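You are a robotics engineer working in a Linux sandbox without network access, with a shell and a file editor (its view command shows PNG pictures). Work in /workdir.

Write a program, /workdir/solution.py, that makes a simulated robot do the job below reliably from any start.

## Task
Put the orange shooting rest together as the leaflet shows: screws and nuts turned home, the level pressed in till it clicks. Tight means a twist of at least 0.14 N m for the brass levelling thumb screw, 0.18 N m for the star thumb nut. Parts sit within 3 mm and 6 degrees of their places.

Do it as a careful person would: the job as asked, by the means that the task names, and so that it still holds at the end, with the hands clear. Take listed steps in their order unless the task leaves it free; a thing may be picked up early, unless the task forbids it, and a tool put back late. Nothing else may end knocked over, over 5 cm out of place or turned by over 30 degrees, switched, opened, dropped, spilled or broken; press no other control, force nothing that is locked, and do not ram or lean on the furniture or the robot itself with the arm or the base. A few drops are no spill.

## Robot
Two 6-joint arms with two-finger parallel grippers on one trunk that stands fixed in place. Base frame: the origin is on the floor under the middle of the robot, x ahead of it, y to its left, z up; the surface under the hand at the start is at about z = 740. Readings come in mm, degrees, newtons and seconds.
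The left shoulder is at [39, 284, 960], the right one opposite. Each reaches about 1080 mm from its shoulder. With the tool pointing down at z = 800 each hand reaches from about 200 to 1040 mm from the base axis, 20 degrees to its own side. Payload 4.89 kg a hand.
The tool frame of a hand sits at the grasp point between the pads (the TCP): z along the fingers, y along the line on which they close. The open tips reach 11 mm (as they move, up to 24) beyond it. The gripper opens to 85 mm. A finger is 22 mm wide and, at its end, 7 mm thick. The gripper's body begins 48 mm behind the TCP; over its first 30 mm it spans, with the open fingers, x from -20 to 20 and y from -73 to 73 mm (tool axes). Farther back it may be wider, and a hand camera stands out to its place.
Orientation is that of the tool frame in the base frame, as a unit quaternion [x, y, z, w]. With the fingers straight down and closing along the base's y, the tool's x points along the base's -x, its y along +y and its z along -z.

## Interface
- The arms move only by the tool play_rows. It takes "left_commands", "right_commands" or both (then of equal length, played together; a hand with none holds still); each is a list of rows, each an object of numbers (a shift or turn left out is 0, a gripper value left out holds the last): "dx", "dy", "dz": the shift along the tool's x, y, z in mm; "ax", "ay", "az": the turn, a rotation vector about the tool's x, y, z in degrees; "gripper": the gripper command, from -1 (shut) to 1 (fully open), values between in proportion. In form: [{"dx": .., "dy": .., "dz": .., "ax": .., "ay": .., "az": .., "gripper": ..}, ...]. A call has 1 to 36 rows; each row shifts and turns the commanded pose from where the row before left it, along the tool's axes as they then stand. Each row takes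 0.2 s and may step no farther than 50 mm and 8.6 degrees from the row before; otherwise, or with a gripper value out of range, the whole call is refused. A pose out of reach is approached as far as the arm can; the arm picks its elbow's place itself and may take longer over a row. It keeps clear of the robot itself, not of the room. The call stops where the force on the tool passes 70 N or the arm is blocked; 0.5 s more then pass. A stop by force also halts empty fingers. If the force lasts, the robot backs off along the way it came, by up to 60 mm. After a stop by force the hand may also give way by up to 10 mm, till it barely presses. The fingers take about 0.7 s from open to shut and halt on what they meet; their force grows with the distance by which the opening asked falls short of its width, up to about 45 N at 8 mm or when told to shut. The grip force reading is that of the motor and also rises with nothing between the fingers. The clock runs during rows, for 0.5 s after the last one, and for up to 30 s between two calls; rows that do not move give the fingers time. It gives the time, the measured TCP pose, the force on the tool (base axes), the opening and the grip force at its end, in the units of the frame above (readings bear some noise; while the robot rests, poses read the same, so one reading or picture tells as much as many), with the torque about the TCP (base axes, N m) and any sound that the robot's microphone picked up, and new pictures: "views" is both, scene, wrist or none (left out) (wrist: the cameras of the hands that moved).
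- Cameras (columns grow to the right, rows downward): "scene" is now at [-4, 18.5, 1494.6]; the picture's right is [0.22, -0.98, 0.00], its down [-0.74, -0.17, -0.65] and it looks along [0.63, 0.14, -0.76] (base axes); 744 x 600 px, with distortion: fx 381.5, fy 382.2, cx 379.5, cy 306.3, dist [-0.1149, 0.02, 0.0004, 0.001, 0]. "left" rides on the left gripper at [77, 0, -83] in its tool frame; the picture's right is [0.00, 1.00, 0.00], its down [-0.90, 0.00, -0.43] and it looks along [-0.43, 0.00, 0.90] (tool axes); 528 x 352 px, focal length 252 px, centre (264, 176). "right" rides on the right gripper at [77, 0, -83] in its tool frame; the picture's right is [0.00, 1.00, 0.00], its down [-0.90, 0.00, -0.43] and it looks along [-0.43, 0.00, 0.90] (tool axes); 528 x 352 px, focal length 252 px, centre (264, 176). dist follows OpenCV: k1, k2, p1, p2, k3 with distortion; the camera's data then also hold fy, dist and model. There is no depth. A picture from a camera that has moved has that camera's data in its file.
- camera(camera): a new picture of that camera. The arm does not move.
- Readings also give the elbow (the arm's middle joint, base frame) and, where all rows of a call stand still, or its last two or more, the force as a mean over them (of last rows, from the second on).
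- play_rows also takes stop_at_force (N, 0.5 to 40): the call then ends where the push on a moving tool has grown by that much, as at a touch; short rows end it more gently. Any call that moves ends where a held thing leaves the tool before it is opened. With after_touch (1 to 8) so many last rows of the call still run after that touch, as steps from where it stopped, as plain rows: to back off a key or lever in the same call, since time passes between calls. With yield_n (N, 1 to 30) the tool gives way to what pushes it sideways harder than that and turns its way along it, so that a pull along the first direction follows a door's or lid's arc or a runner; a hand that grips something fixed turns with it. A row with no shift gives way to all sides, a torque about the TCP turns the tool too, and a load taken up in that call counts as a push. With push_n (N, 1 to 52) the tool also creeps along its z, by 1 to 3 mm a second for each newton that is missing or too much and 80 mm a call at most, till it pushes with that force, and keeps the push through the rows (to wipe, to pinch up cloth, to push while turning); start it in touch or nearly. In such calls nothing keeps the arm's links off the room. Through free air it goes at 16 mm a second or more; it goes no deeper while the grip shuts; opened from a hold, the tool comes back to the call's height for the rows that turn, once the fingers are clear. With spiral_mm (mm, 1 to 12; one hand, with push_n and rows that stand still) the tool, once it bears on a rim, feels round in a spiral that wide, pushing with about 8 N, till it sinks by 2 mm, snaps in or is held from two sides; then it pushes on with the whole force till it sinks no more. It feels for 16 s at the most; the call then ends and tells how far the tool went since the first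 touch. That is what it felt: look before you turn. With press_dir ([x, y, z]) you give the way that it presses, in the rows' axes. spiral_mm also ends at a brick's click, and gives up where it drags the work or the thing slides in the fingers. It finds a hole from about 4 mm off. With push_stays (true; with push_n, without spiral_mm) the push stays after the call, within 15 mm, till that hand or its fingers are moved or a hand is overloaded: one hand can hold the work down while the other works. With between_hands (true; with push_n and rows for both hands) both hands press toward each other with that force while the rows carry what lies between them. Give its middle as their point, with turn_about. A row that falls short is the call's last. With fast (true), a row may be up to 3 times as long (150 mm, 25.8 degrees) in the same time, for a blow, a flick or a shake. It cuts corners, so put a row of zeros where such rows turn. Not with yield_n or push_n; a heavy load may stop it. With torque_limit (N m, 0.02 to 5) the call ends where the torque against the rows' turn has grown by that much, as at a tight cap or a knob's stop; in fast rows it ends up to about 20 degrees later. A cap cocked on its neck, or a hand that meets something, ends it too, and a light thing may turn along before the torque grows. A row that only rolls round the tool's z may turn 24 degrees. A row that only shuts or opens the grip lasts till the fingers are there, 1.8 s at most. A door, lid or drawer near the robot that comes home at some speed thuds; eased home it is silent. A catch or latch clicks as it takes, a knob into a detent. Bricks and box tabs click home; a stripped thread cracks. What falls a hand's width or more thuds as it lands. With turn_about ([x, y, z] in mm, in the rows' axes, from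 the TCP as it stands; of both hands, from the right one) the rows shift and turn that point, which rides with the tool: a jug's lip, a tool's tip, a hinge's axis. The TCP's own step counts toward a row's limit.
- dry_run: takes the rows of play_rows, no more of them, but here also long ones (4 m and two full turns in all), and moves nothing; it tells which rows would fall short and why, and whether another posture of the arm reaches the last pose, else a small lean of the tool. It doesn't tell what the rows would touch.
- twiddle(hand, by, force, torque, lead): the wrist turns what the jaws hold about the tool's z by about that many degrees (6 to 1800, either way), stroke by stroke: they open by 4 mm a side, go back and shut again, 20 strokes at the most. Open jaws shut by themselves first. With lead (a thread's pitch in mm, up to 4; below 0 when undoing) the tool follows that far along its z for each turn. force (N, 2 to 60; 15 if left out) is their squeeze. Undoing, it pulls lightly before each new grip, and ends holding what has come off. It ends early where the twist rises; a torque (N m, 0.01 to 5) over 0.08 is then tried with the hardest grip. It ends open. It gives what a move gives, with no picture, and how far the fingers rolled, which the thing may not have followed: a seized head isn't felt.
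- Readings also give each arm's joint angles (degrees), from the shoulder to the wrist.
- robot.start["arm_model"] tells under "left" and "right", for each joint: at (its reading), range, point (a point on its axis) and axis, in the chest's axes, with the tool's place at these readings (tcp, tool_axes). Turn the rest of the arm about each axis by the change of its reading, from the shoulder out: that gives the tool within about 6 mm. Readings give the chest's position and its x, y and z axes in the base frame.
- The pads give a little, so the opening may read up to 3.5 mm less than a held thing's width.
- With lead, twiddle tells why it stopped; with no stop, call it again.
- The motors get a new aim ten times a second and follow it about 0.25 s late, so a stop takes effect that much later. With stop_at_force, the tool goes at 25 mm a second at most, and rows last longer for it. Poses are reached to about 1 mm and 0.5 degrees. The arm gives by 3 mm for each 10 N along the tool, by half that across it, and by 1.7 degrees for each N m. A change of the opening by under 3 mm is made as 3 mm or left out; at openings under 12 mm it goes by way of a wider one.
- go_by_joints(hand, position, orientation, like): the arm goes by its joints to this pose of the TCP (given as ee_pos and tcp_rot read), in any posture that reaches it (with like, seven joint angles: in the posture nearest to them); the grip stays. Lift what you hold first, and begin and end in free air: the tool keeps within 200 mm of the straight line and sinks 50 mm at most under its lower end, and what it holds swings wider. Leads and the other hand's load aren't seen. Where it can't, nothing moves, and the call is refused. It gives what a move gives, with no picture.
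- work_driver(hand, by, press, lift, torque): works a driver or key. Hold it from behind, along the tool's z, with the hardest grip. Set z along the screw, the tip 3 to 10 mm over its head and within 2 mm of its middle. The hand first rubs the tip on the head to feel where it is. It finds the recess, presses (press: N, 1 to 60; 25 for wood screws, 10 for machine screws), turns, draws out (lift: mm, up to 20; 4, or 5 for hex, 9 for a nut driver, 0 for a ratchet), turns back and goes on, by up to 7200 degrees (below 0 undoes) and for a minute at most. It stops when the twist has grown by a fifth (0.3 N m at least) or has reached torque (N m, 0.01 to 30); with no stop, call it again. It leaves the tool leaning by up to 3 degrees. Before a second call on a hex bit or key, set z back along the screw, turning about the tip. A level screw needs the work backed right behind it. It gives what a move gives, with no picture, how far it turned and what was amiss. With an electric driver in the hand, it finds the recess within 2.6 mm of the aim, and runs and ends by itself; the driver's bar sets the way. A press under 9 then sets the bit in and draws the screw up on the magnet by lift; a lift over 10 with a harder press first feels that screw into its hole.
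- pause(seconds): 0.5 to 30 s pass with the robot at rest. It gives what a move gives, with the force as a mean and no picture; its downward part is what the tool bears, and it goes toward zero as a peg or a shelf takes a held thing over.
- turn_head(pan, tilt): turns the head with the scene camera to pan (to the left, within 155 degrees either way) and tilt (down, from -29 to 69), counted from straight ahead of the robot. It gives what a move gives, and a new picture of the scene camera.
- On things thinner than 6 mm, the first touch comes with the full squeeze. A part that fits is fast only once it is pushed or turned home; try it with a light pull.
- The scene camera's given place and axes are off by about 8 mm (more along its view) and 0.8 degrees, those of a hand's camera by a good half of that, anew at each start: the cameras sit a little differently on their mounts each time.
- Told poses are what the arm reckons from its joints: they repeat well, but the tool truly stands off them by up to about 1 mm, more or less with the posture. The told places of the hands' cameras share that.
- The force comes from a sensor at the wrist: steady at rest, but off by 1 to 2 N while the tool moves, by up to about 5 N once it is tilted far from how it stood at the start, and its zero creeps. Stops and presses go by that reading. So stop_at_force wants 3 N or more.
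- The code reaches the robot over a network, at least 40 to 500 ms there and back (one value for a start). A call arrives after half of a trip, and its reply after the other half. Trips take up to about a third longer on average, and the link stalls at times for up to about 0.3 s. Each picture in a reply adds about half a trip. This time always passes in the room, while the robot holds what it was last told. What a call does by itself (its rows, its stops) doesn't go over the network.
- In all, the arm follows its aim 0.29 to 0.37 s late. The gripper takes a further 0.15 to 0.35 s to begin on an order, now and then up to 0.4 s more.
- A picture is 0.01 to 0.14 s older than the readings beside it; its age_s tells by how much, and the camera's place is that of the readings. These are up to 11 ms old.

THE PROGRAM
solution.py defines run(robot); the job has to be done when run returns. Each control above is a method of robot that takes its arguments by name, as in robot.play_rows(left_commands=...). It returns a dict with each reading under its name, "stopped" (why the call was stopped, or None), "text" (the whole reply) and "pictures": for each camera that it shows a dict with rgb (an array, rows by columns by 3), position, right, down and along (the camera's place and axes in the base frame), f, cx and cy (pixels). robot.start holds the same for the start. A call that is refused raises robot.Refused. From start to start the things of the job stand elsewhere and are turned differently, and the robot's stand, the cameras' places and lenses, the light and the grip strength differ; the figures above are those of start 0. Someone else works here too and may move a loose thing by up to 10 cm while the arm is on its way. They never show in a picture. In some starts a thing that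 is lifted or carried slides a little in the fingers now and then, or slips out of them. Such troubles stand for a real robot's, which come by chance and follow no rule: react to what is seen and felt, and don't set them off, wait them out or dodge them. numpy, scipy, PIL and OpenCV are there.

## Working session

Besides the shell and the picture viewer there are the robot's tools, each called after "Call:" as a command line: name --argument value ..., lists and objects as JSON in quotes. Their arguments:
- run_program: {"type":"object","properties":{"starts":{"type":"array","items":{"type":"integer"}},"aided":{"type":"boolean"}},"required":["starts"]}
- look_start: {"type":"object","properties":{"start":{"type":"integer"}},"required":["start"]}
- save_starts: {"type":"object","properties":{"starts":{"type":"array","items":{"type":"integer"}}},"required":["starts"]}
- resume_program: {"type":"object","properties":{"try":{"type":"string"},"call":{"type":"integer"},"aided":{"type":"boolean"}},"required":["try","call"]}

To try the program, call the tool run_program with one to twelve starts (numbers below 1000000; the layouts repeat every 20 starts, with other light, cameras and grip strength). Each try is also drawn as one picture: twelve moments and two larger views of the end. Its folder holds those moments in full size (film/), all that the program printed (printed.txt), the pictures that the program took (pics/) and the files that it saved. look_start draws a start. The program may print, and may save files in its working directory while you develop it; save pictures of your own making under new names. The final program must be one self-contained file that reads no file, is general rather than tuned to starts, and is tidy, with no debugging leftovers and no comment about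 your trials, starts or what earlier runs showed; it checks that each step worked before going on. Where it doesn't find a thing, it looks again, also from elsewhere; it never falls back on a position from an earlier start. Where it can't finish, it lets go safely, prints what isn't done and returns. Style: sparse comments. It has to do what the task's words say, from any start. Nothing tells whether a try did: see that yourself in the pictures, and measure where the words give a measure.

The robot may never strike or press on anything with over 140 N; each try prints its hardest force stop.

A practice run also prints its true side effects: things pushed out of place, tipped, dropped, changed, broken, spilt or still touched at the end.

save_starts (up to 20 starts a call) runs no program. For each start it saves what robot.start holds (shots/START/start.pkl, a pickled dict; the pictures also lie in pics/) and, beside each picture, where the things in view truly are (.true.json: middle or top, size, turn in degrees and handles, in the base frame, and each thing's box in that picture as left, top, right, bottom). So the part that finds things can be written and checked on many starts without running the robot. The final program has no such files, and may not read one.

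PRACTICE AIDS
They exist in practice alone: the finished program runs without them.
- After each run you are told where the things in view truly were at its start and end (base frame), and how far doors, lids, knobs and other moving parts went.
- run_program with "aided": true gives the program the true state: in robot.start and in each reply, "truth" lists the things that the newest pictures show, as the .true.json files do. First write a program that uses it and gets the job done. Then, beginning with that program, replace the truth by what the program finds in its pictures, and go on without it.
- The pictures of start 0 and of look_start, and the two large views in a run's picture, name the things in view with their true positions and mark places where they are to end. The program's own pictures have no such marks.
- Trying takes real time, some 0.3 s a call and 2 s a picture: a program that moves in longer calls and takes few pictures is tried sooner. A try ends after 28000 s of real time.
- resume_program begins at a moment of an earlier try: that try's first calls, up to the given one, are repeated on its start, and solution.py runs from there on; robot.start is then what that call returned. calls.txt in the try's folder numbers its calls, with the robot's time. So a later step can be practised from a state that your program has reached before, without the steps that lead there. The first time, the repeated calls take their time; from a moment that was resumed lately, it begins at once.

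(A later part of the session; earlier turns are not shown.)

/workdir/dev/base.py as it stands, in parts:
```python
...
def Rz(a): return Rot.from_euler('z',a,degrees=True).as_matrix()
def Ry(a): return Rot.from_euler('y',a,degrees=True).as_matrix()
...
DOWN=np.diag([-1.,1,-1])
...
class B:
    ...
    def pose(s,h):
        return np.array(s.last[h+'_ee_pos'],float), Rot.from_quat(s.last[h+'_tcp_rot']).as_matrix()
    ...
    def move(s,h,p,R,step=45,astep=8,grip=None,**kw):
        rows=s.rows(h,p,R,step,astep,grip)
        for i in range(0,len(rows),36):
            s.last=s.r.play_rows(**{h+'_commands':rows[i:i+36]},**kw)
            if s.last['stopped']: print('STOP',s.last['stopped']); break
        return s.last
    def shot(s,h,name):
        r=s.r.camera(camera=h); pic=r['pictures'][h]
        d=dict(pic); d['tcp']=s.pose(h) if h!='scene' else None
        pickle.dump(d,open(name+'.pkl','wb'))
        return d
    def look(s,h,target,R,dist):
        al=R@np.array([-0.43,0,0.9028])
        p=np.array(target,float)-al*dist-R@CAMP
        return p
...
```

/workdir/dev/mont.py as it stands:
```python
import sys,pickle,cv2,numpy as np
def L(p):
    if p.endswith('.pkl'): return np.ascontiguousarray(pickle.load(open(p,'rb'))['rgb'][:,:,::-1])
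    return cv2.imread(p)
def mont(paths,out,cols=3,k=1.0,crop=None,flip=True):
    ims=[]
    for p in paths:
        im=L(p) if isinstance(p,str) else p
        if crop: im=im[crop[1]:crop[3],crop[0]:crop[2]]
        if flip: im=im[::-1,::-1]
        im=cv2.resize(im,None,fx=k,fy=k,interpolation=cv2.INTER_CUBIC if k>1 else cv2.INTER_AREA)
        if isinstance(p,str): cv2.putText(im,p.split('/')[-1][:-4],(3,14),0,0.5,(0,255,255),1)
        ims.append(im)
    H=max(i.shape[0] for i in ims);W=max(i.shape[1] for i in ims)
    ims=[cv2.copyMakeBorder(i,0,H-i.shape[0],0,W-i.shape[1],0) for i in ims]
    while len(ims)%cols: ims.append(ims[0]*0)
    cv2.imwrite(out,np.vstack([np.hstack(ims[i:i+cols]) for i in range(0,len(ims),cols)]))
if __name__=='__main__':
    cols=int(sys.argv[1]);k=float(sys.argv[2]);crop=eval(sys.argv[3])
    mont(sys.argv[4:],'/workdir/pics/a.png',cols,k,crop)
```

View /workdir/pics/b.png

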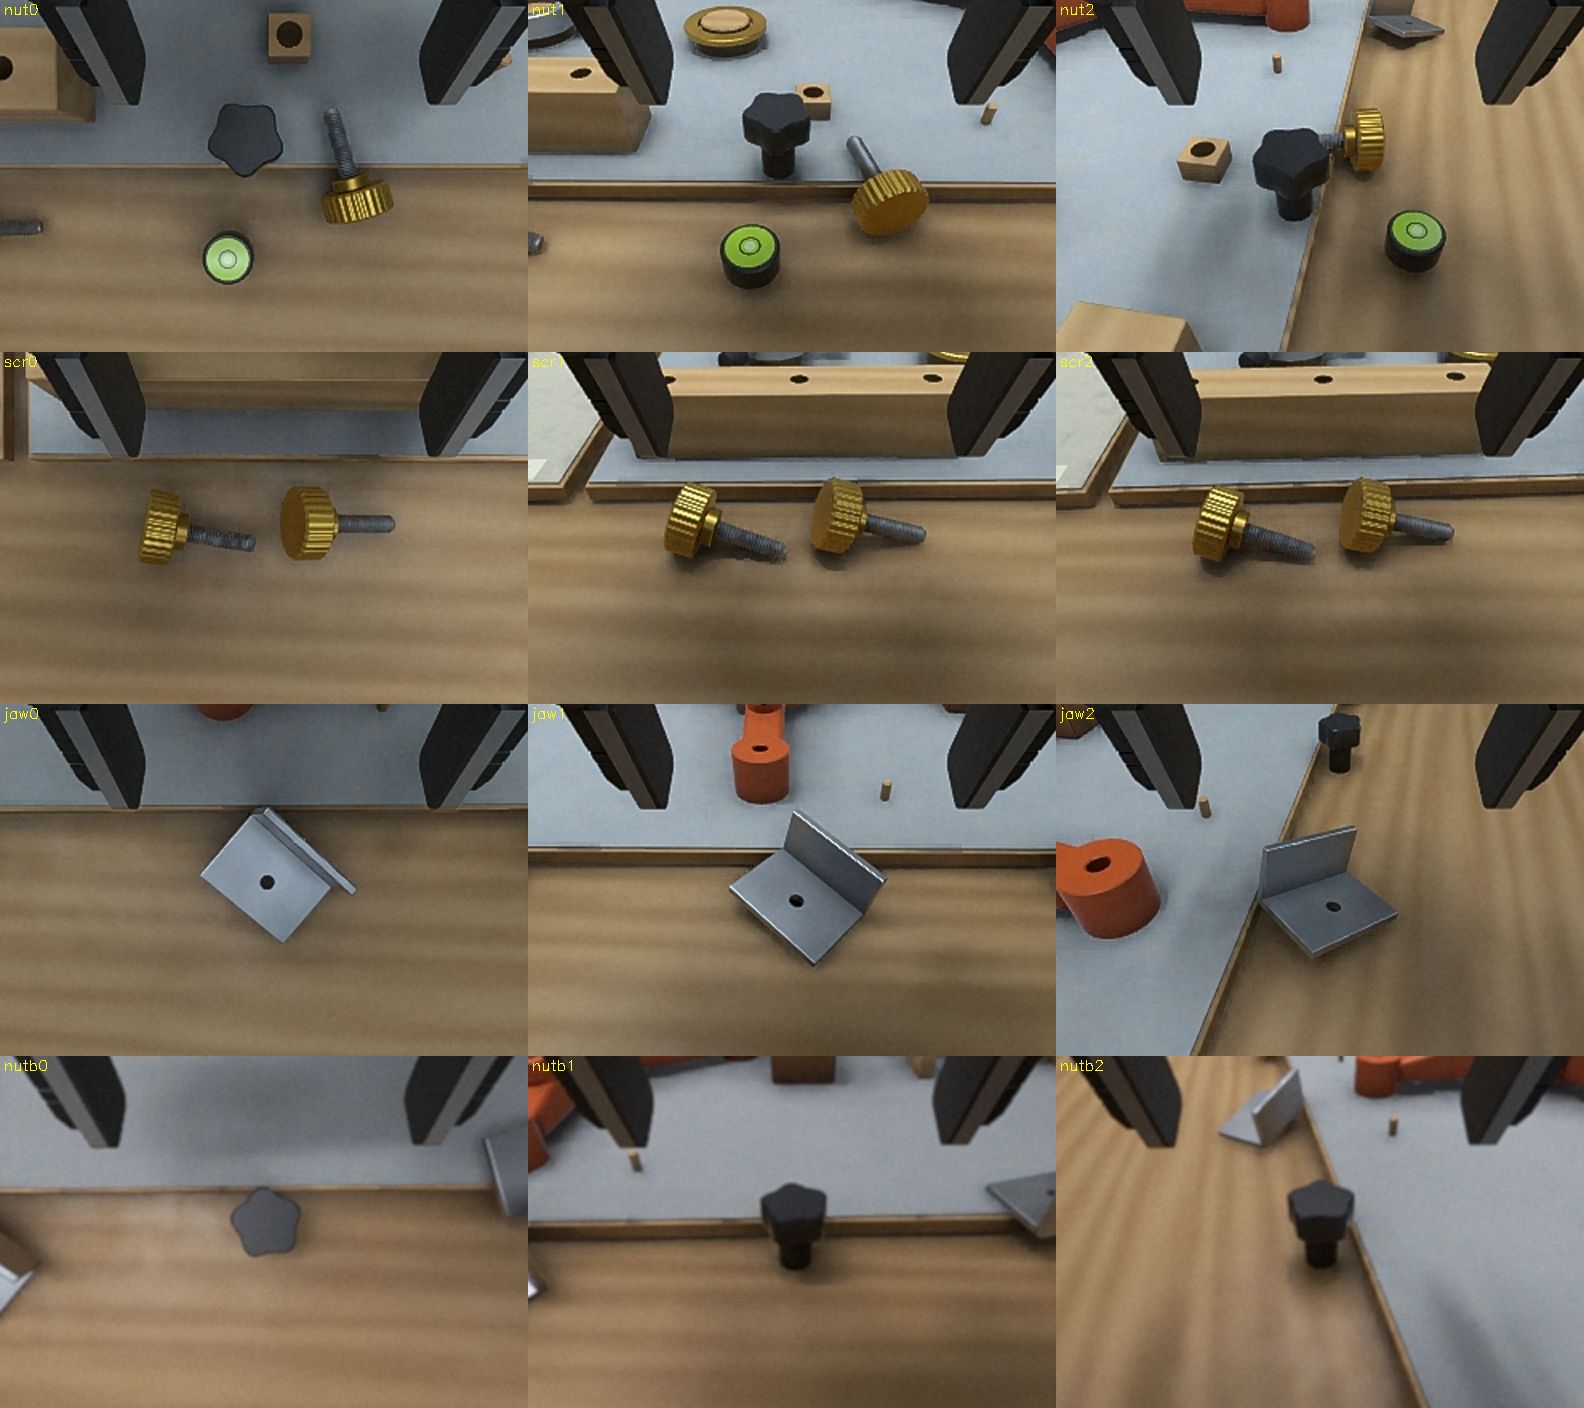

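View /workdir/pics/a.png

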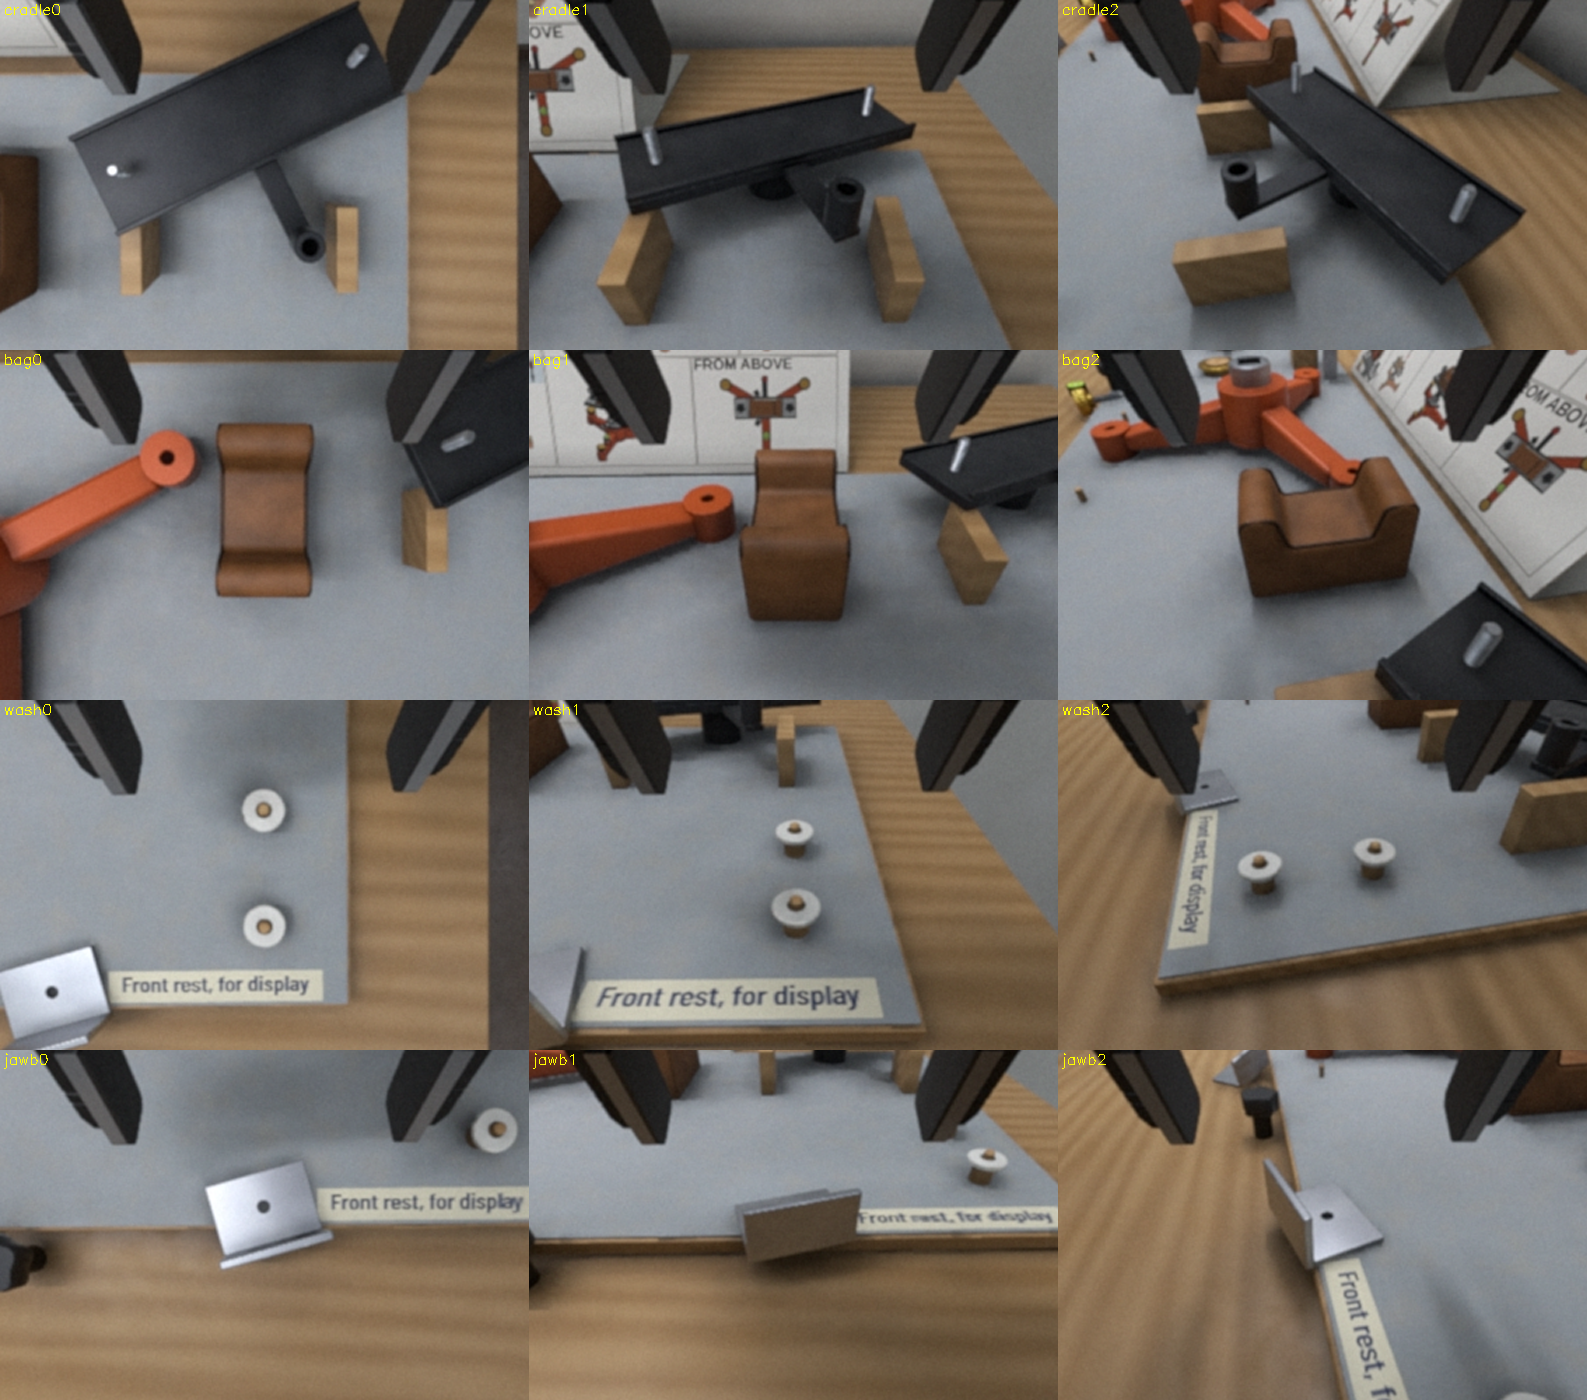

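```bash
cd /workdir; cat > dev/e3.py <<'EOF'
def run(robot):
    b=B(robot)
    log=open('log.txt','w')
    b.move('right',[520,-150,950],DOWN)
    b.move('left',[520,250,1000],DOWN)
    R=Rz(-70)@Ry(-55)@DOWN
    for k,(yaw,g) in enumerate([(90,1),(90,0.3),(90,-0.3),(90,-1),(0,-1),(0,1)]):
        b.move('right',[560,-100,950],Rz(yaw)@DOWN)
        r=robot.play_rows(right_commands=[dict(gripper=g)],left_commands=[dict(gripper=g)]); b.last=r
        print(g,r['right_finger_gap'],r['left_finger_gap'],r['right_grasp_force'],file=log)
        p=b.look('left',[560,-100,1010],R,290)
        b.move('left',p,R)
        d=b.shot('left',f'g{k}'); d['other']=b.pose('right'); d['gap']=(r['left_finger_gap'],r['right_finger_gap'])
        pickle.dump(d,open(f'g{k}.pkl','wb'))
    print(robot.dry_run(left_commands=[dict(dz=50),dict(dz=900)]),file=log)
    t=time.time()
    for i in range(5): r=robot.play_rows(left_commands=[dict(dz=-1)]*10); print(r['left_ee_pos'],r['time'],file=log)
    print('t',time.time()-t,file=log); t=time.time()
    for i in range(3): robot.camera(camera='left')
    print('t',time.time()-t,file=log); t=time.time()
    r=robot.camera(camera='scene');print('t',time.time()-t,r.keys(),file=log)
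    log.close()
EOF
cat dev/base.py dev/e3.py > solution.py
```

```text
(no output)
```

Call:
run_program --starts '[1]'

```text
start 1: the program ran to its end; ended at 45 s after 36 calls; force stops 0; side effects: none; picture: runs/005_start1/film.png
truly, at the start (base frame, mm): brass thrust ring middle [580.0, 235.0, 764.0], turned -90.0 degrees; height wheel middle [590.0, 355.0, 767.0], turned -90.0 degrees; square column middle [726.0, 182.0, 799.0], turned -96.0 degrees; black bag cradle middle [694.0, -314.0, 782.0], turned 116.0 degrees; red tipped stop pin middle [710.0, 365.0, 798.0], turned -90.0 degrees; steel side jaw middle [413.0, -3.0, 760.0], turned 139.0 degrees; white nylon washer middle [545.0, -365.0, 765.0], turned -90.0 degrees; steel side jaw middle [454.0, -259.0, 766.0], turned 15.0 degrees; white nylon washer middle [490.0, -365.0, 765.0], turned -90.0 degrees; leather sand bag middle [656.0, -144.0, 780.0], turned 179.0 degrees; brass levelling thumb screw middle [418.0, 317.0, 751.0], turned -90.0 degrees; brass levelling thumb screw middle [413.0, 377.0, 751.0], turned -100.0 degrees; brass levelling thumb screw middle [447.0, 155.0, 756.0], turned 106.0 degrees; round spirit level middle [406.0, 206.0, 749.0], turned 158.0 degrees; star thumb nut middle [455.0, 197.0, 768.0], turned -93.0 degrees; star thumb nut middle [430.0, -135.0, 756.0], turned 169.0 degrees
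truly, at the end (base frame, mm): brass thrust ring middle [580.0, 235.0, 764.0], turned -90.0 degrees; height wheel middle [590.0, 355.0, 767.0], turned -90.0 degrees; square column middle [726.0, 182.0, 799.0], turned -96.0 degrees; black bag cradle middle [694.0, -314.0, 782.0], turned 116.0 degrees; red tipped stop pin middle [710.0, 365.0, 798.0], turned -90.0 degrees; steel side jaw middle [413.0, -3.0, 760.0], turned 139.0 degrees; white nylon washer middle [545.0, -365.0, 765.0], turned -90.0 degrees; steel side jaw middle [454.0, -259.0, 766.0], turned 15.0 degrees; white nylon washer middle [490.0, -365.0, 765.0], turned -90.0 degrees; leather sand bag middle [656.0, -144.0, 780.0], turned 179.0 degrees; brass levelling thumb screw middle [418.0, 317.0, 751.0], turned -90.0 degrees; brass levelling thumb screw middle [413.0, 377.0, 751.0], turned -100.0 degrees; brass levelling thumb screw middle [447.0, 155.0, 756.0], turned 106.0 degrees; round spirit level middle [406.0, 206.0, 749.0], turned 158.0 degrees; star thumb nut middle [455.0, 197.0, 768.0], turned -93.0 degrees; star thumb nut middle [430.0, -135.0, 756.0], turned 169.0 degrees
```

```bash
cd /workdir/runs/005_start1; cat log.txt | cut -c1-900;  python3 ../../dev/mont.py 3 1.0 None g?.pkl
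```

```text
1 85.1 85.1 0.1
0.3 55.1 55.1 0.0
-0.3 30.4 30.4 0.1
-1 0.0 0.0 33.3
-1 0.0 0.0 32.8
1 85.1 84.7 0.1
{'stopped': None, 'text': 'left hand would fall short: row 2 (row 2: the arm would meet the other arm; short by 659.0 mm and 0.0 degrees; no clear posture reaches the last pose from here)', 'left hand would fall short': 'row 2 (row 2: the arm would meet the other arm; short by 659.0 mm and 0.0 degrees; no clear posture reaches the last pose from here)', 'pictures': {}}
[497.6, 71.5, 1079.3] 33.2
[494.7, 79.2, 1085.5] 36.0
[492.7, 86.2, 1091.0] 38.7
[489.6, 94.6, 1096.9] 41.5
[487.2, 101.9, 1101.9] 44.2
t 10.054330110549927
t 2.0591282844543457
t 1.338632583618164 dict_keys(['stopped', 'text', 'taken', 'pictures'])
```

View /workdir/pics/a.png

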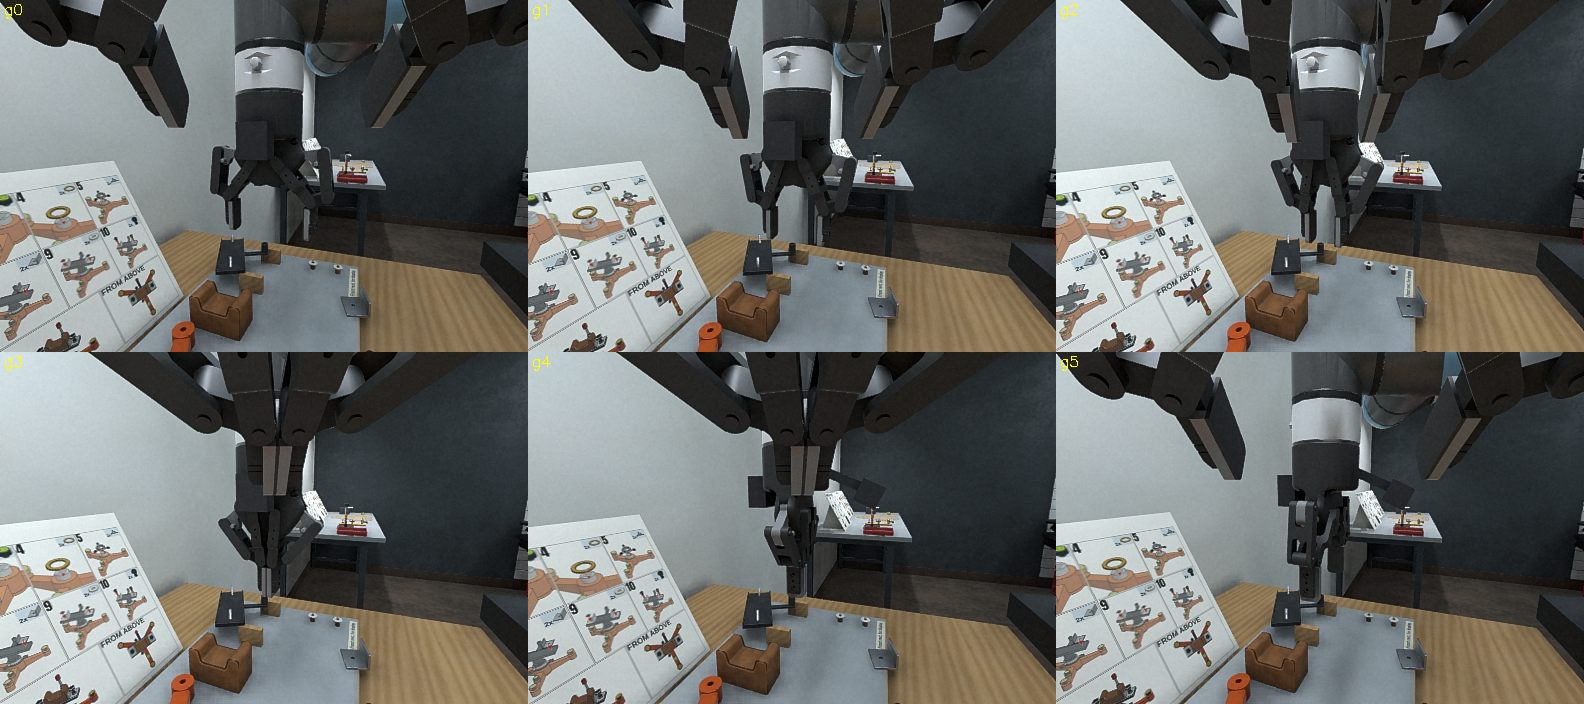

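```bash
mkdir -p /workdir/src; cd /workdir; cat > src/a_geom.py <<'EOF'
"""Puts the shooting rest together, step by step as its leaflet shows.

Lengths are in mm, angles in degrees, poses are 4 x 4 matrices in the robot's base frame.
Parts are found by fitting solid models of them to pictures from the hand cameras.
"""
import functools
import itertools
import re

import cv2
import numpy as np
from numpy.lib.stride_tricks import sliding_window_view
from scipy import ndimage
from scipy.spatial.transform import Rotation

X, Y, Z = np.eye(3)


# ---------------------------------------------------------------- geometry

def norm(v):
    return np.linalg.norm(v, axis=-1)


def unit(v):
    v = np.asarray(v, float)
    return v / np.maximum(norm(v), 1e-9)[..., None]


def shift(x=0.0, y=0.0, z=0.0):
    T = np.eye(4)
    T[:3, 3] = x, y, z
    return T


def turn(axis, degrees=1.0):
    T = np.eye(4)
    T[:3, :3] = cv2.Rodrigues(np.radians(degrees) * np.asarray(axis, float))[0]
    return T


def inv(T):
    out = np.eye(4)
    out[:3, :3] = T[:3, :3].T
    out[:3, 3] = -T[:3, 3] @ T[:3, :3]
    return out


def apply(T, points):
    return np.asarray(points, float) @ T[:3, :3].T + T[:3, 3]


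def placed(T, point):
    out = T.copy()
    out[:3, 3] = point
    return out


def rotvec(T):
    return Rotation.from_matrix(T[:3, :3]).as_rotvec(degrees=True)


def angle(a, b):
    return np.degrees(np.arccos(np.clip(np.sum(unit(a) * unit(b), axis=-1), -1, 1)))


def swing(a, b):
    """The least rotation that takes direction a to direction b."""
    axis = np.cross(a, b)
    if norm(axis) < 1e-6:
        axis = np.cross(a, X if abs(unit(a)[0]) < 0.9 else Y)
    return turn(unit(axis), angle(a, b))


def circle(radius, x=0.0, y=0.0, sides=None):
    sides = sides or (16 if radius < 5.3 else 28)
    a = 2 * np.pi * np.arange(sides) / sides
    radius *= 2 / (1 + np.cos(np.pi / sides))
    return np.c_[x + radius * np.cos(a), y + radius * np.sin(a)]


def rectangle(x0, x1, y0, y1):
    return np.array([(x0, y0), (x1, y0), (x1, y1), (x0, y1)], float)


def level(outline, z):
    return np.c_[outline, np.full(len(outline), float(z))]


def spaced(a, b, step):
    n = int(norm(b - a) / step + 0.63) or 1
    return a + (b - a) * ((np.arange(n) + 0.5) / n)[:, None]


class Solid:
    """A convex piece between two outlines with matching corners."""

    def __init__(self, low, high, tone):
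        self.low, self.high, self.tone = np.asarray(low, float), np.asarray(high, float), tone
        self.corners = np.vstack([self.low, self.high])
        self.centre = self.corners.mean(0)
        self.radius = norm(self.corners - self.centre).max()
        next_low, next_high = np.roll(self.low, -1, 0), np.roll(self.high, -1, 0)
        sides = np.cross(next_high - self.low, self.high - next_low)
        caps = [np.cross(self.low, next_low).sum(0), np.cross(self.high, next_high).sum(0)]
        middles = np.vstack([(self.low + next_high) / 2, self.low.mean(0), self.high.mean(0)])
        normals = unit(np.vstack([sides, *caps]))
        self.normals = normals * np.sign(np.sum(normals * (middles - self.centre), 1))[:, None]
        self.offsets = np.sum(self.normals * middles, 1)

    def moved(self, T):
        return Solid(apply(T, self.low), apply(T, self.high), self.tone)

    def edges(self):
        n = len(self.low)
        for i in range(n):
            j = (i + 1) % n
            yield self.low[i], self.low[j], self.normals[i], self.normals[n]
            yield self.high[i], self.high[j], self.normals[i], self.normals[n + 1]
            yield self.low[j], self.high[j], self.normals[i], self.normals[j]

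    def skin(self, step):
        """Rows of point, normal and area, spread over the surface."""
        n, rows = len(self.low), []
        for i in range(n):
            j = (i + 1) % n
            a, b = spaced(self.low[i], self.low[j], step), None
            b = self.high[i] + (self.high[j] - self.high[i]) * ((np.arange(len(a)) + 0.5) / len(a))[:, None]
            points = np.vstack([spaced(p, q, step) for p, q in zip(a, b)])
            area = norm(np.cross(self.high[j] - self.low[i], self.high[i] - self.low[j])) / 2
            rows.append(np.c_[points, np.tile([*self.normals[i], area / len(points)], (len(points), 1))])
        for outline, normal in ((self.low, self.normals[n]), (self.high, self.normals[n + 1])):
            u = unit(outline[1] - outline[0])
            v = np.cross(normal, u)
            us, vs = (outline - outline[0]) @ u, (outline - outline[0]) @ v
            grid = spaced(us.min() * u, us.max() * u, step)[:, None] + spaced(vs.min() * v, vs.max() * v, step)
            points = outline[0] + grid.reshape(-1, 3)
            area = np.ptp(us) * np.ptp(vs) / len(points)
            points = points[(points @ self.normals.T - self.offsets).max(1) < 0.01]
            rows.append(np.c_[points, np.tile([*normal, area], (len(points), 1))])
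        return np.vstack(rows)


def prism(outline, z0, z1, tone):
    return Solid(level(outline, z0), level(outline, z1), tone)


def box(x0, x1, y0, y1, z0, z1, tone):
    return prism(rectangle(x0, x1, y0, y1), z0, z1, tone)


def rod(radius, z0, z1, tone, x=0.0, y=0.0):
    return prism(circle(radius, x, y), z0, z1, tone)


def slab(outline, y0, y1, tone):
    """An outline in the x-z plane, drawn out along y."""
    return prism(np.asarray(outline, float), -y1, -y0, tone).moved(turn(X, 90))


class Mark:
    """The rim of a hole, or a patch of colour, on a face that looks up (or down)."""

    def __init__(self, outline, z, tone=None, up=1):
        self.points, self.normal, self.tone = level(outline, z), Z * up, tone

    def covers(self, points):
        sides = np.cross(np.roll(self.points, -1, 0) - self.points, Z)
        inside = (points @ sides.T - np.sum(sides * self.points, 1)).max(1) < 0
        return inside & (abs(points[:, 2] - self.points[0, 2]) < 0.05)


class Shape:
    """A union of solids, with samples of its edges and of its surface."""

    def __init__(self, solids, marks=(), step=2.5):
        self.solids, self.marks, self.step = solids, marks, step
        self.normals = np.vstack([s.normals for s in solids]).astype(np.float32)
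        self.offsets = np.concatenate([s.offsets for s in solids]).astype(np.float32)
        self.firsts = np.cumsum([0] + [len(s.offsets) for s in solids[:-1]])
        self.corners = np.vstack([s.corners for s in solids])
        self.centre = (self.corners.min(0) + self.corners.max(0)) / 2
        self.radius = norm(self.corners - self.centre).max()

    def distance(self, points):
        """Signed distance to the surface; it reads short beside corners."""
        beyond = self.normals @ points.T.astype(np.float32) - self.offsets[:, None]
        return np.min([part.max(0) for part in np.split(beyond, self.firsts[1:])], axis=0)

    def hides(self, points, eye):
        room = self.offsets[:, None] - 0.2 - self.normals @ points.T.astype(np.float32)
        rate = self.normals @ (eye - points).T.astype(np.float32)
        rate[abs(rate) < 1e-6] = 1e-6
        at = room / rate
        enter = np.maximum.reduceat(np.where(rate < 0, at, 0), self.firsts)
        leave = np.minimum.reduceat(np.where(rate > 0, at, 1), self.firsts)
        return (leave > np.maximum(enter, 0)).any(0)

    @functools.cached_property
    def edges(self):
        """Rows of point, tangent, the normals of both faces, length and sharpness."""
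        lines = [edge for s in self.solids for edge in s.edges()]
        count = len(lines)
        for m in self.marks:
            lines += [(a, b, m.normal, m.normal) for a, b in zip(m.points, np.roll(m.points, -1, 0))]
        rows = []
        for i, (a, b, n1, n2) in enumerate(lines):
            points = spaced(a, b, self.step)
            rest = [*unit(b - a), *n1, *n2, norm(b - a) / len(points), i >= count or n1 @ n2 < 0.82]
            rows.append(np.c_[points, np.tile(rest, (len(points), 1))])
        rows = np.vstack(rows)
        p, n1, n2 = rows[:, :3], rows[:, 6:9], rows[:, 9:12]
        past1, past2, outside = (self.distance(p + 0.3 * d) < 0 for d in (n1 - n2, n2 - n1, n1 + n2))
        crease = outside & (past1 ^ past2) & (self.distance(p) > -0.1)
        free = ~outside & ~past1 & ~past2
        return rows[crease | free | (norm(n1 - n2) < 1e-6) & ~outside]

    @functools.cached_property
    def skin(self):
        """Rows of point, normal and area, and the tone at each."""
        rows = [s.skin(self.step * 1.3) for s in self.solids]
        tones = np.concatenate([np.full(len(r), s.tone, object) for r, s in zip(rows, self.solids)])
        rows = np.vstack(rows)
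        for m in self.marks:
            tones[m.covers(rows[:, :3])] = m.tone
        keep = self.distance(rows[:, :3] + 0.3 * rows[:, 3:6]) > 0
        return rows[keep], tones[keep]

    def edges_from(self, eye):
        rows = self.edges
        ray = eye - rows[:, :3]
        front1, front2 = np.sum(ray * rows[:, 6:9], 1) > 0, np.sum(ray * rows[:, 9:12], 1) > 0
        rows = rows[(front1 ^ front2) | front1 & (rows[:, 13] > 0)]
        return rows[~self.hides(rows[:, :3], eye)]
EOF
cat > dev/measure.py <<'EOF'
# dev: fit shape dimensions to pictures
import sys; sys.path.insert(0,'/workdir/src')
from a_geom import *
import pickle
class V:
    def __init__(s,path,cal=np.zeros(6)):
        d=pickle.load(open(path,'rb')); s.name=path.split('/')[-1][:-4]; s.d=d
        s.rgb=d['rgb']; s.f=d['f']; s.c=np.array([d['cx'],d['cy']])
        s.told=np.eye(4); u,_,vt=np.linalg.svd(np.c_[d['right'],d['down'],d['along']]); s.told[:3,:3]=u@vt; s.told[:3,3]=d['position']
        s.img=cv2.GaussianBlur(np.sqrt(s.rgb.astype(np.float32)/255+0.01),(0,0),0.7)
        s.set(cal)
    def set(s,cal): s.T=s.told@shift(*cal[:3])@turn(cal[3:]); s.eye=s.T[:3,3]
    def proj(s,P):
        q=apply(inv(s.T),P); return q[:,:2]/np.maximum(q[:,2:],1)*s.f+s.c
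    def ray(s,uv): return unit(s.T[:3,:3]@np.r_[(np.array(uv)-s.c)/s.f,1])
    def free(s,uv):
        u,v=uv.T; return (u>4)&(u<523)&(v>4)&(v<347)&~((v>215)&(abs(u-264)>70)&(v-215>(abs(u-264)-130)*0.6))
def match(v,uv,n,L):
    k=np.arange(-L-1,L+1.01,0.5,dtype=np.float32)
    xy=(uv[:,None]+n[:,None]*k[None,:,None]).astype(np.float32)
    pr=cv2.remap(v.img,xy[...,0],xy[...,1],cv2.INTER_LINEAR,borderMode=cv2.BORDER_REPLICATE)
    g=norm(pr[:,2:]-pr[:,:-2]); k=k[1:-1]
    pk=(g[:,1:-1]>=g[:,2:])&(g[:,1:-1]>g[:,:-2])
    sc=pk*np.sqrt(g[:,1:-1])*np.exp(-k[1:-1]**2/(2*(L/1.7)**2))
    i=sc.argmax(1)+1; r=np.arange(len(i))
    a,b,c=g[r,i-1],g[r,i],g[r,i+1]
    off=k[i]+0.25*(a-c)/np.minimum(a-2*b+c,-1e-6)
    return np.clip(off,-L,L),b*(sc.max(1)>0)
def vis(sh,eye):
    rows=sh.edges; ray=eye-rows[:,:3]
    f1,f2=np.sum(ray*rows[:,6:9],1)>0,np.sum(ray*rows[:,9:12],1)>0
    i=np.nonzero((f1^f2)|f1&(rows[:,13]>0))[0]
    return i[~sh.hides(rows[i,:3],eye)]
def fit(build,par,views,free,cal,fitcal=False,Ls=(8,6,4,3,2,2),prior=0.05):
    par=dict(par); cal=np.array(cal,float); p0=dict(par)
    for L in Ls:
        for v in views: v.set(cal)
        sh=build(par); E=sh.edges; D=[]
        for k in free:
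            e=build({**par,k:par[k]+2e-3}).edges
            if e.shape!=E.shape:
                from scipy.spatial import cKDTree
                dd,ii=cKDTree(e[:,:6]).query(E[:,:6]); d=(e[ii,:3]-E[:,:3])/2e-3; d[dd>0.05]=0; D.append(d)
            else: D.append((e[:,:3]-E[:,:3])/2e-3)
        Js,rs,ws=[],[],[]
        for v in views:
            i=vis(sh,v.eye); uv=v.proj(E[i,:3]); ok=v.free(uv); i=i[ok]; uv=uv[ok]
            if len(i)==0: continue
            P=E[i,:3]; t=v.proj(P+E[i,3:6]*.1)-uv; ln=norm(t)*10*E[i,12]; t=unit(t); n=np.c_[-t[:,1],t[:,0]]
            off,g=match(v,uv,n,L)
            J=[np.sum((v.proj(P+d[i]*.01)-uv)*n,1)*100 for d in D]
            if fitcal:
                for j in range(6):
                    v.set(cal+np.eye(6)[j]*.01); J.append(np.sum((v.proj(P)-uv)*n,1)*100)
                v.set(cal)
            Js.append(np.array(J).T); rs.append(off); ws.append(g**2/(g**2+.03**2)*np.minimum(ln/3,1))
        J,r,w0=np.vstack(Js),np.concatenate(rs),np.concatenate(ws); x=np.zeros(J.shape[1])
        for it in range(8):
            w=w0/(1+((r-J@x)/(L*.3))**2)
            x=np.linalg.solve(J.T@(J*w[:,None])+prior*np.eye(len(x)),J.T@(w*r))
        for j,k in enumerate(free): par[k]+=x[j]
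        if fitcal: cal+=x[len(free):]
    for v in views: v.set(cal)
    print('rms',np.sqrt(np.sum(w*(r-J@x)**2)/w.sum()).round(2),{k:round(float(par[k]),2) for k in free},cal.round(2).tolist())
    return par,cal
def overlay(sh,v,k=3,box=None):
    i=vis(sh,v.eye); uv=v.proj(sh.edges[i,:3])
    im=cv2.resize((255*(v.rgb[:,:,::-1]/255.)**.7).astype(np.uint8),None,fx=k,fy=k,interpolation=cv2.INTER_CUBIC)
    for p in (uv+.5)*k-.5:
        if 0<p[0]<im.shape[1] and 0<p[1]<im.shape[0]: cv2.circle(im,(int(round(p[0])),int(round(p[1]))),1,(0,255,0),-1)
    if box:
        c=v.proj(sh.centre[None])[0]*k; im=cv2.getRectSubPix(im,box,tuple(map(float,c)))
    return im
def sheet(ims,cols,out='/workdir/pics/a.png'):
    ims=[i[::-1,::-1] for i in ims]
    while len(ims)%cols: ims.append(ims[0]*0)
    cv2.imwrite(out,np.vstack([np.hstack(ims[i:i+cols]) for i in range(0,len(ims),cols)]))
def W(solids,marks,T):
    ms=[]
    for m in marks:
        m.points=apply(T,m.points); m.normal=T[:3,:3]@m.normal; ms.append(m)
    return Shape([s.moved(T) for s in solids],ms)
class P(dict):
    __getattr__=dict.__getitem__
def tri(pairs):
    A=np.zeros((3,3));b=np.zeros(3)
    for v,uv in pairs:
        d=v.ray(uv);M=np.eye(3)-np.outer(d,d);A+=M;b+=M@v.eye
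    return np.linalg.solve(A,b).round(1)
EOF
cat > dev/m1.py <<'EOF'
from measure import *
R='/workdir/runs/004_start1/'
vs={n:V(R+n+'.pkl') for n in [a+str(k) for a in 'base foot footl col pin wheel ring rack nut scr jaw'.split() for k in range(3)]}
F=lambda x,y,c,r:(527-(x-528*c),351-(y-352*r))
print('hub',tri([(vs['base0'],F(271,150,0,0)),(vs['base1'],F(798,125,1,0)),(vs['base2'],F(1307,137,2,0)),(vs['footl0'],F(455,969,0,2))]))
print('foot',tri([(vs['base0'],F(270,308,0,0)),(vs['foot1'],F(799,519,1,1)),(vs['base2'],F(1472,203,2,0)),(vs['foot2'],F(1312,526,2,1))]))
print('lev',tri([(vs['base0'],F(270,253,0,0)),(vs['base1'],F(799,240,1,0)),(vs['base2'],F(1408,180,2,0)),(vs['foot2'],F(1237,498,2,1))]))
print('footl',tri([(vs['footl0'],F(271,869,0,2)),(vs['footl1'],F(801,873,1,2)),(vs['base2'],F(1157,310,2,0)),(vs['footl2'],F(1318,878,2,2))]))
print('colh',tri([(vs['footl0'],F(106,849,0,2)),(vs['footl1'],F(651,835,1,2)),(vs['col2'],F(1333,1262,2,3)),(vs['col1'],F(750,1234,1,3))]))
print('peg',tri([(vs['foot0'],F(178,525,0,1)),(vs['foot1'],F(702,543,1,1)),(vs['foot2'],F(1306,638,2,1))]))
print('ring',tri([(vs['ring0'],F(271,877,0,2)),(vs['ring1'],F(800,877,1,2)),(vs['ring2'],F(1328,877,2,2))]))
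print('rack',tri([(vs['rack0'],F(277,1230,0,3)),(vs['rack1'],F(804,1206,1,3)),(vs['rack2'],F(1330,1203,2,3))]))
print('rackl',tri([(vs['rack0'],F(171,1230,0,3)),(vs['rack1'],F(702,1206,1,3)),(vs['rack2'],F(1309,1289,2,3))]))
print('levh',tri([(vs['ring0'],F(352,994,0,2)),(vs['ring1'],F(927,1003,1,2)),(vs['ring2'],F(1438,843,2,2))]))
print('corner',tri([(vs['rack0'],F(136,1275,0,3)),(vs['rack1'],F(644,1284,1,3))]))
print('corner2',tri([(vs['pin0'],F(183,129,0,0)),(vs['pin1'],F(714,178,1,0)),(vs['pin2'],F(1249,297,2,0))]))
print(vs['ring0'].f)
EOF
cd dev; python3 m1.py
```

```text
hub [624.7  14.6 822.1]
foot [498.4  14.7 776.7]
lev [549.1  14.6 793. ]
footl [685.1 122.8 776.9]
colh [699.2 233.5 805.9]
peg [488.8  82.2 763.4]
ring [578.4 229.6 766.4]
rack [478.1 342.3 786.2]
rackl [478.7 403.3 785.4]
levh [501.  176.5 765.2]
corner [449.1 439.5 751.5]
corner2 [749.8 441.2 753.7]
252.1
```

```bash
cd /workdir/dev; cat > m2.py <<'EOF'
from measure import *
R='/workdir/runs/004_start1/'
vs={n:V(R+n+'.pkl') for n in [a+str(k) for a in 'base foot footl col pin wheel ring rack nut scr jaw'.split() for k in range(3)]}
def build(p):
    p=P(p); S=[];M=[]
    S+=[rod(p.hr,0,p.hz,'o'),rod(p.pr,p.hz,p.pz,'s')]
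    M+=[Mark(rectangle(-p.sq,p.sq,-p.sq,p.sq),p.pz)]
    for x,y in ((-p.f0,0),(p.fx,p.fy),(p.fx,-p.fy)):
        S+=[rod(p.fr,0,p.fz,'o',x,y)]; M+=[Mark(circle(p.fh,x,y),p.fz)]
        L=np.hypot(x,y)
        S+=[slab([(20,p.lb),(L-8,p.lb),(L-8,p.l1),(20,p.l0)],-p.lw,p.lw,'o').moved(turn(Z,np.degrees(np.arctan2(y,x))))]
    S+=[rod(p.sr,20,p.sz,'o',-p.sx,0)]; M+=[Mark(circle(p.sh,-p.sx,0),p.sz)]
    S+=[box(p.cx-p.cw,p.cx+p.cw,p.cy-p.cw,p.cy+p.cw,0,p.cz,'w')]; M+=[Mark(rectangle(p.cx-p.ch,p.cx+p.ch,p.cy-p.ch,p.cy+p.ch),p.cz)]
    S+=[box(p.rx-p.rw,p.rx+p.rw,p.ry-p.rl,p.ry+p.rl,0,p.rz,'w')]; M+=[Mark(circle(p.rh,p.rx,p.ry+k*p.rp),p.rz) for k in (-1,0,1)]
    S+=[box(p.ex-p.ew,p.ex+p.ew,p.ey-p.ew,p.ey+p.ew,0,p.ez,'w')]; M+=[Mark(circle(p.eh,p.ex,p.ey),p.ez)]
    S+=[rod(p.gr,0,p.gz,'w',p.gx,k*p.gy) for k in (-1,1)]
    S+=[box(p.b0,p.b1,-420,p.b2,-12,0,'g')]
    ox,oy=p.x,p.y
    S+=[rod(p.ringr,10,14,'b',580-ox,235-oy)]; M+=[Mark(circle(p.ringi,580-ox,235-oy),14)]
    S+=[box(710-ox-p.nw,710-ox+p.nw,365-oy-p.nw,365-oy+p.nw,0,p.nz,'w')]
    return W(S,M,shift(p.x,p.y,p.z))
par=dict(x=626,y=20,z=752,hr=27,hz=56,pr=16,pz=71,sq=10.5,f0=126,fx=60,fy=108,fr=14,fz=25,fh=4.3,lb=3,l1=22,l0=45,lw=10,sr=10,sz=41,sx=76,sh=6,
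 cx=74,cy=220,cw=18,cz=54,ch=10.5,rx=-146,ry=328,rw=14,rl=80,rz=34,rh=4.5,rp=61,ex=-124,ey=162,ew=11,ez=13,eh=6.5,gr=2.5,gz=11,gx=-136,gy=67,b0=-176,b1=124,b2=426,ringr=27,ringi=17,nw=10,nz=19)
cal=[-5.3,-1,0,0,0,0]
views=list(vs.values())
par,cal=fit(build,par,views,['x','y'],cal,True,Ls=(8,6,4))
par,cal=fit(build,par,views,[k for k in par],cal,True,Ls=(6,5,4,3,2,2,2))
pickle.dump((par,cal),open('m2.pkl','wb'))
sh=build(par)
sheet([overlay(sh,vs[n],1.5) for n in ('base2','footl0','ring1','rack2')],2)
EOF
time python3 m2.py
```

```text
rms 1.17 {'x': 625.2, 'y': 18.98} [-7.21, -0.75, -0.98, -0.02, 0.46, 0.06]
rms 0.55 {'x': 625.56, 'y': 17.39, 'z': 752.48, 'hr': 25.71, 'hz': 54.95, 'pr': 17.35, 'pz': 71.25, 'sq': 8.96, 'f0': 127.39, 'fx': 62.77, 'fy': 107.71, 'fr': 11.72, 'fz': 24.27, 'fh': 8.77, 'lb': 1.06, 'l1': 21.59, 'l0': 43.48, 'lw': 10.51, 'sr': 9.49, 'sz': 41.68, 'sx': 77.2, 'sh': 3.62, 'cx': 74.05, 'cy': 220.66, 'cw': 17.73, 'cz': 53.4, 'ch': 9.51, 'rx': -146.22, 'ry': 332.65, 'rw': 14.87, 'rl': 79.9, 'rz': 33.27, 'rh': 6.71, 'rp': 60.98, 'ex': -125.98, 'ey': 163.69, 'ew': 8.76, 'ez': 11.1, 'eh': 5.98, 'gr': 2.67, 'gz': 6.04, 'gx': -138.5, 'gy': 68.54, 'b0': -179.11, 'b1': 127.41, 'b2': 430.69, 'ringr': 24.86, 'ringi': 17.2, 'nw': 7.36, 'nz': 19.03} [-5.64, -2.61, -4.02, -0.31, 0.41, 0.08]
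real	0m16.527s
user	0m32.150s
sys	0m0.594s
```

View /workdir/pics/a.png

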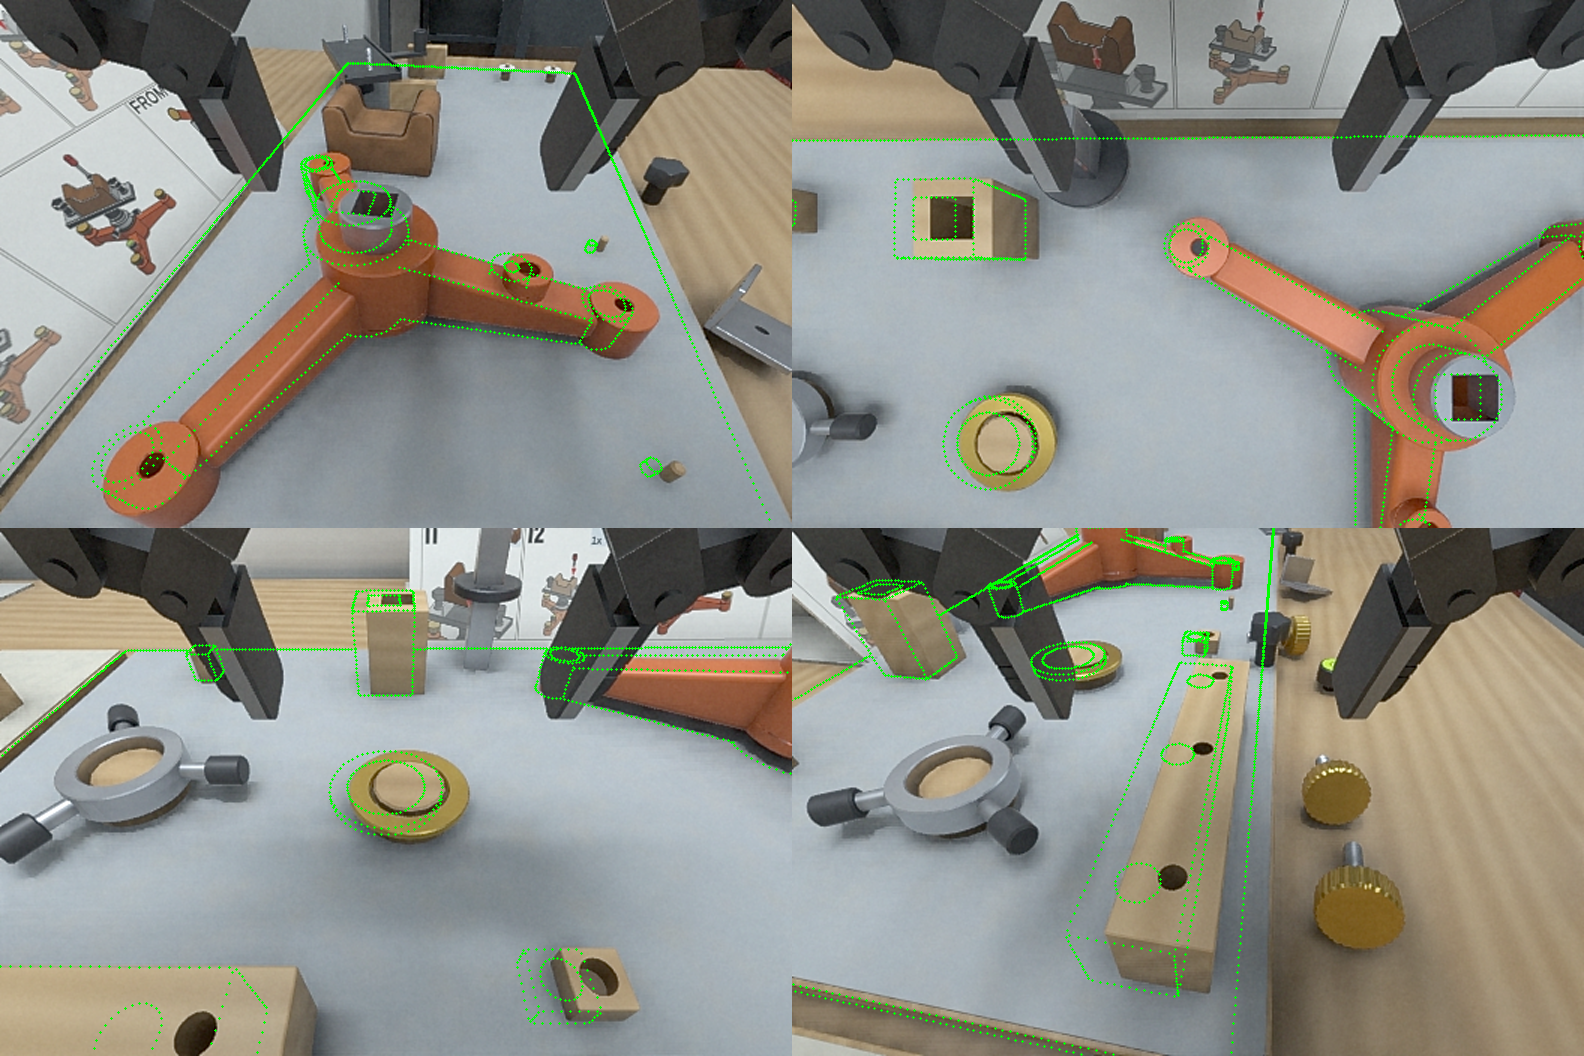

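```bash
cd /workdir/dev; export OMP_NUM_THREADS=1 OPENBLAS_NUM_THREADS=1; sed -i 's/cal=\[-5.3,-1,0,0,0,0\]/cal=[4,0,0,0,0,0]/; s/x=626,y=20/x=626,y=19/' m2.py; time python3 m2.py
```

```text
rms 1.09 {'x': 625.55, 'y': 20.38} [5.38, -0.59, -3.71, 0.12, 0.08, -0.07]
rms 0.44 {'x': 625.01, 'y': 19.75, 'z': 752.67, 'hr': 29.94, 'hz': 54.86, 'pr': 16.6, 'pz': 71.79, 'sq': 9.13, 'f0': 125.21, 'fx': 62.15, 'fy': 108.15, 'fr': 15.79, 'fz': 25.23, 'fh': 4.32, 'lb': 1.63, 'l1': 20.08, 'l0': 40.98, 'lw': 11.52, 'sr': 11.39, 'sz': 42.26, 'sx': 75.23, 'sh': 5.29, 'cx': 74.69, 'cy': 219.95, 'cw': 17.76, 'cz': 53.72, 'ch': 9.65, 'rx': -145.32, 'ry': 327.39, 'rw': 14.78, 'rl': 82.24, 'rz': 33.58, 'rh': 4.34, 'rp': 62.43, 'ex': -125.28, 'ey': 159.88, 'ew': 8.73, 'ez': 11.51, 'eh': 5.38, 'gr': 2.57, 'gz': 10.67, 'gx': -135.23, 'gy': 69.95, 'b0': -178.27, 'b1': 127.85, 'b2': 427.87, 'ringr': 26.56, 'ringi': 17.92, 'nw': 11.82, 'nz': 23.02} [5.16, -1.55, -4.83, -0.08, 0.14, 0.08]
real	0m15.072s
user	0m14.652s
sys	0m0.420s
```

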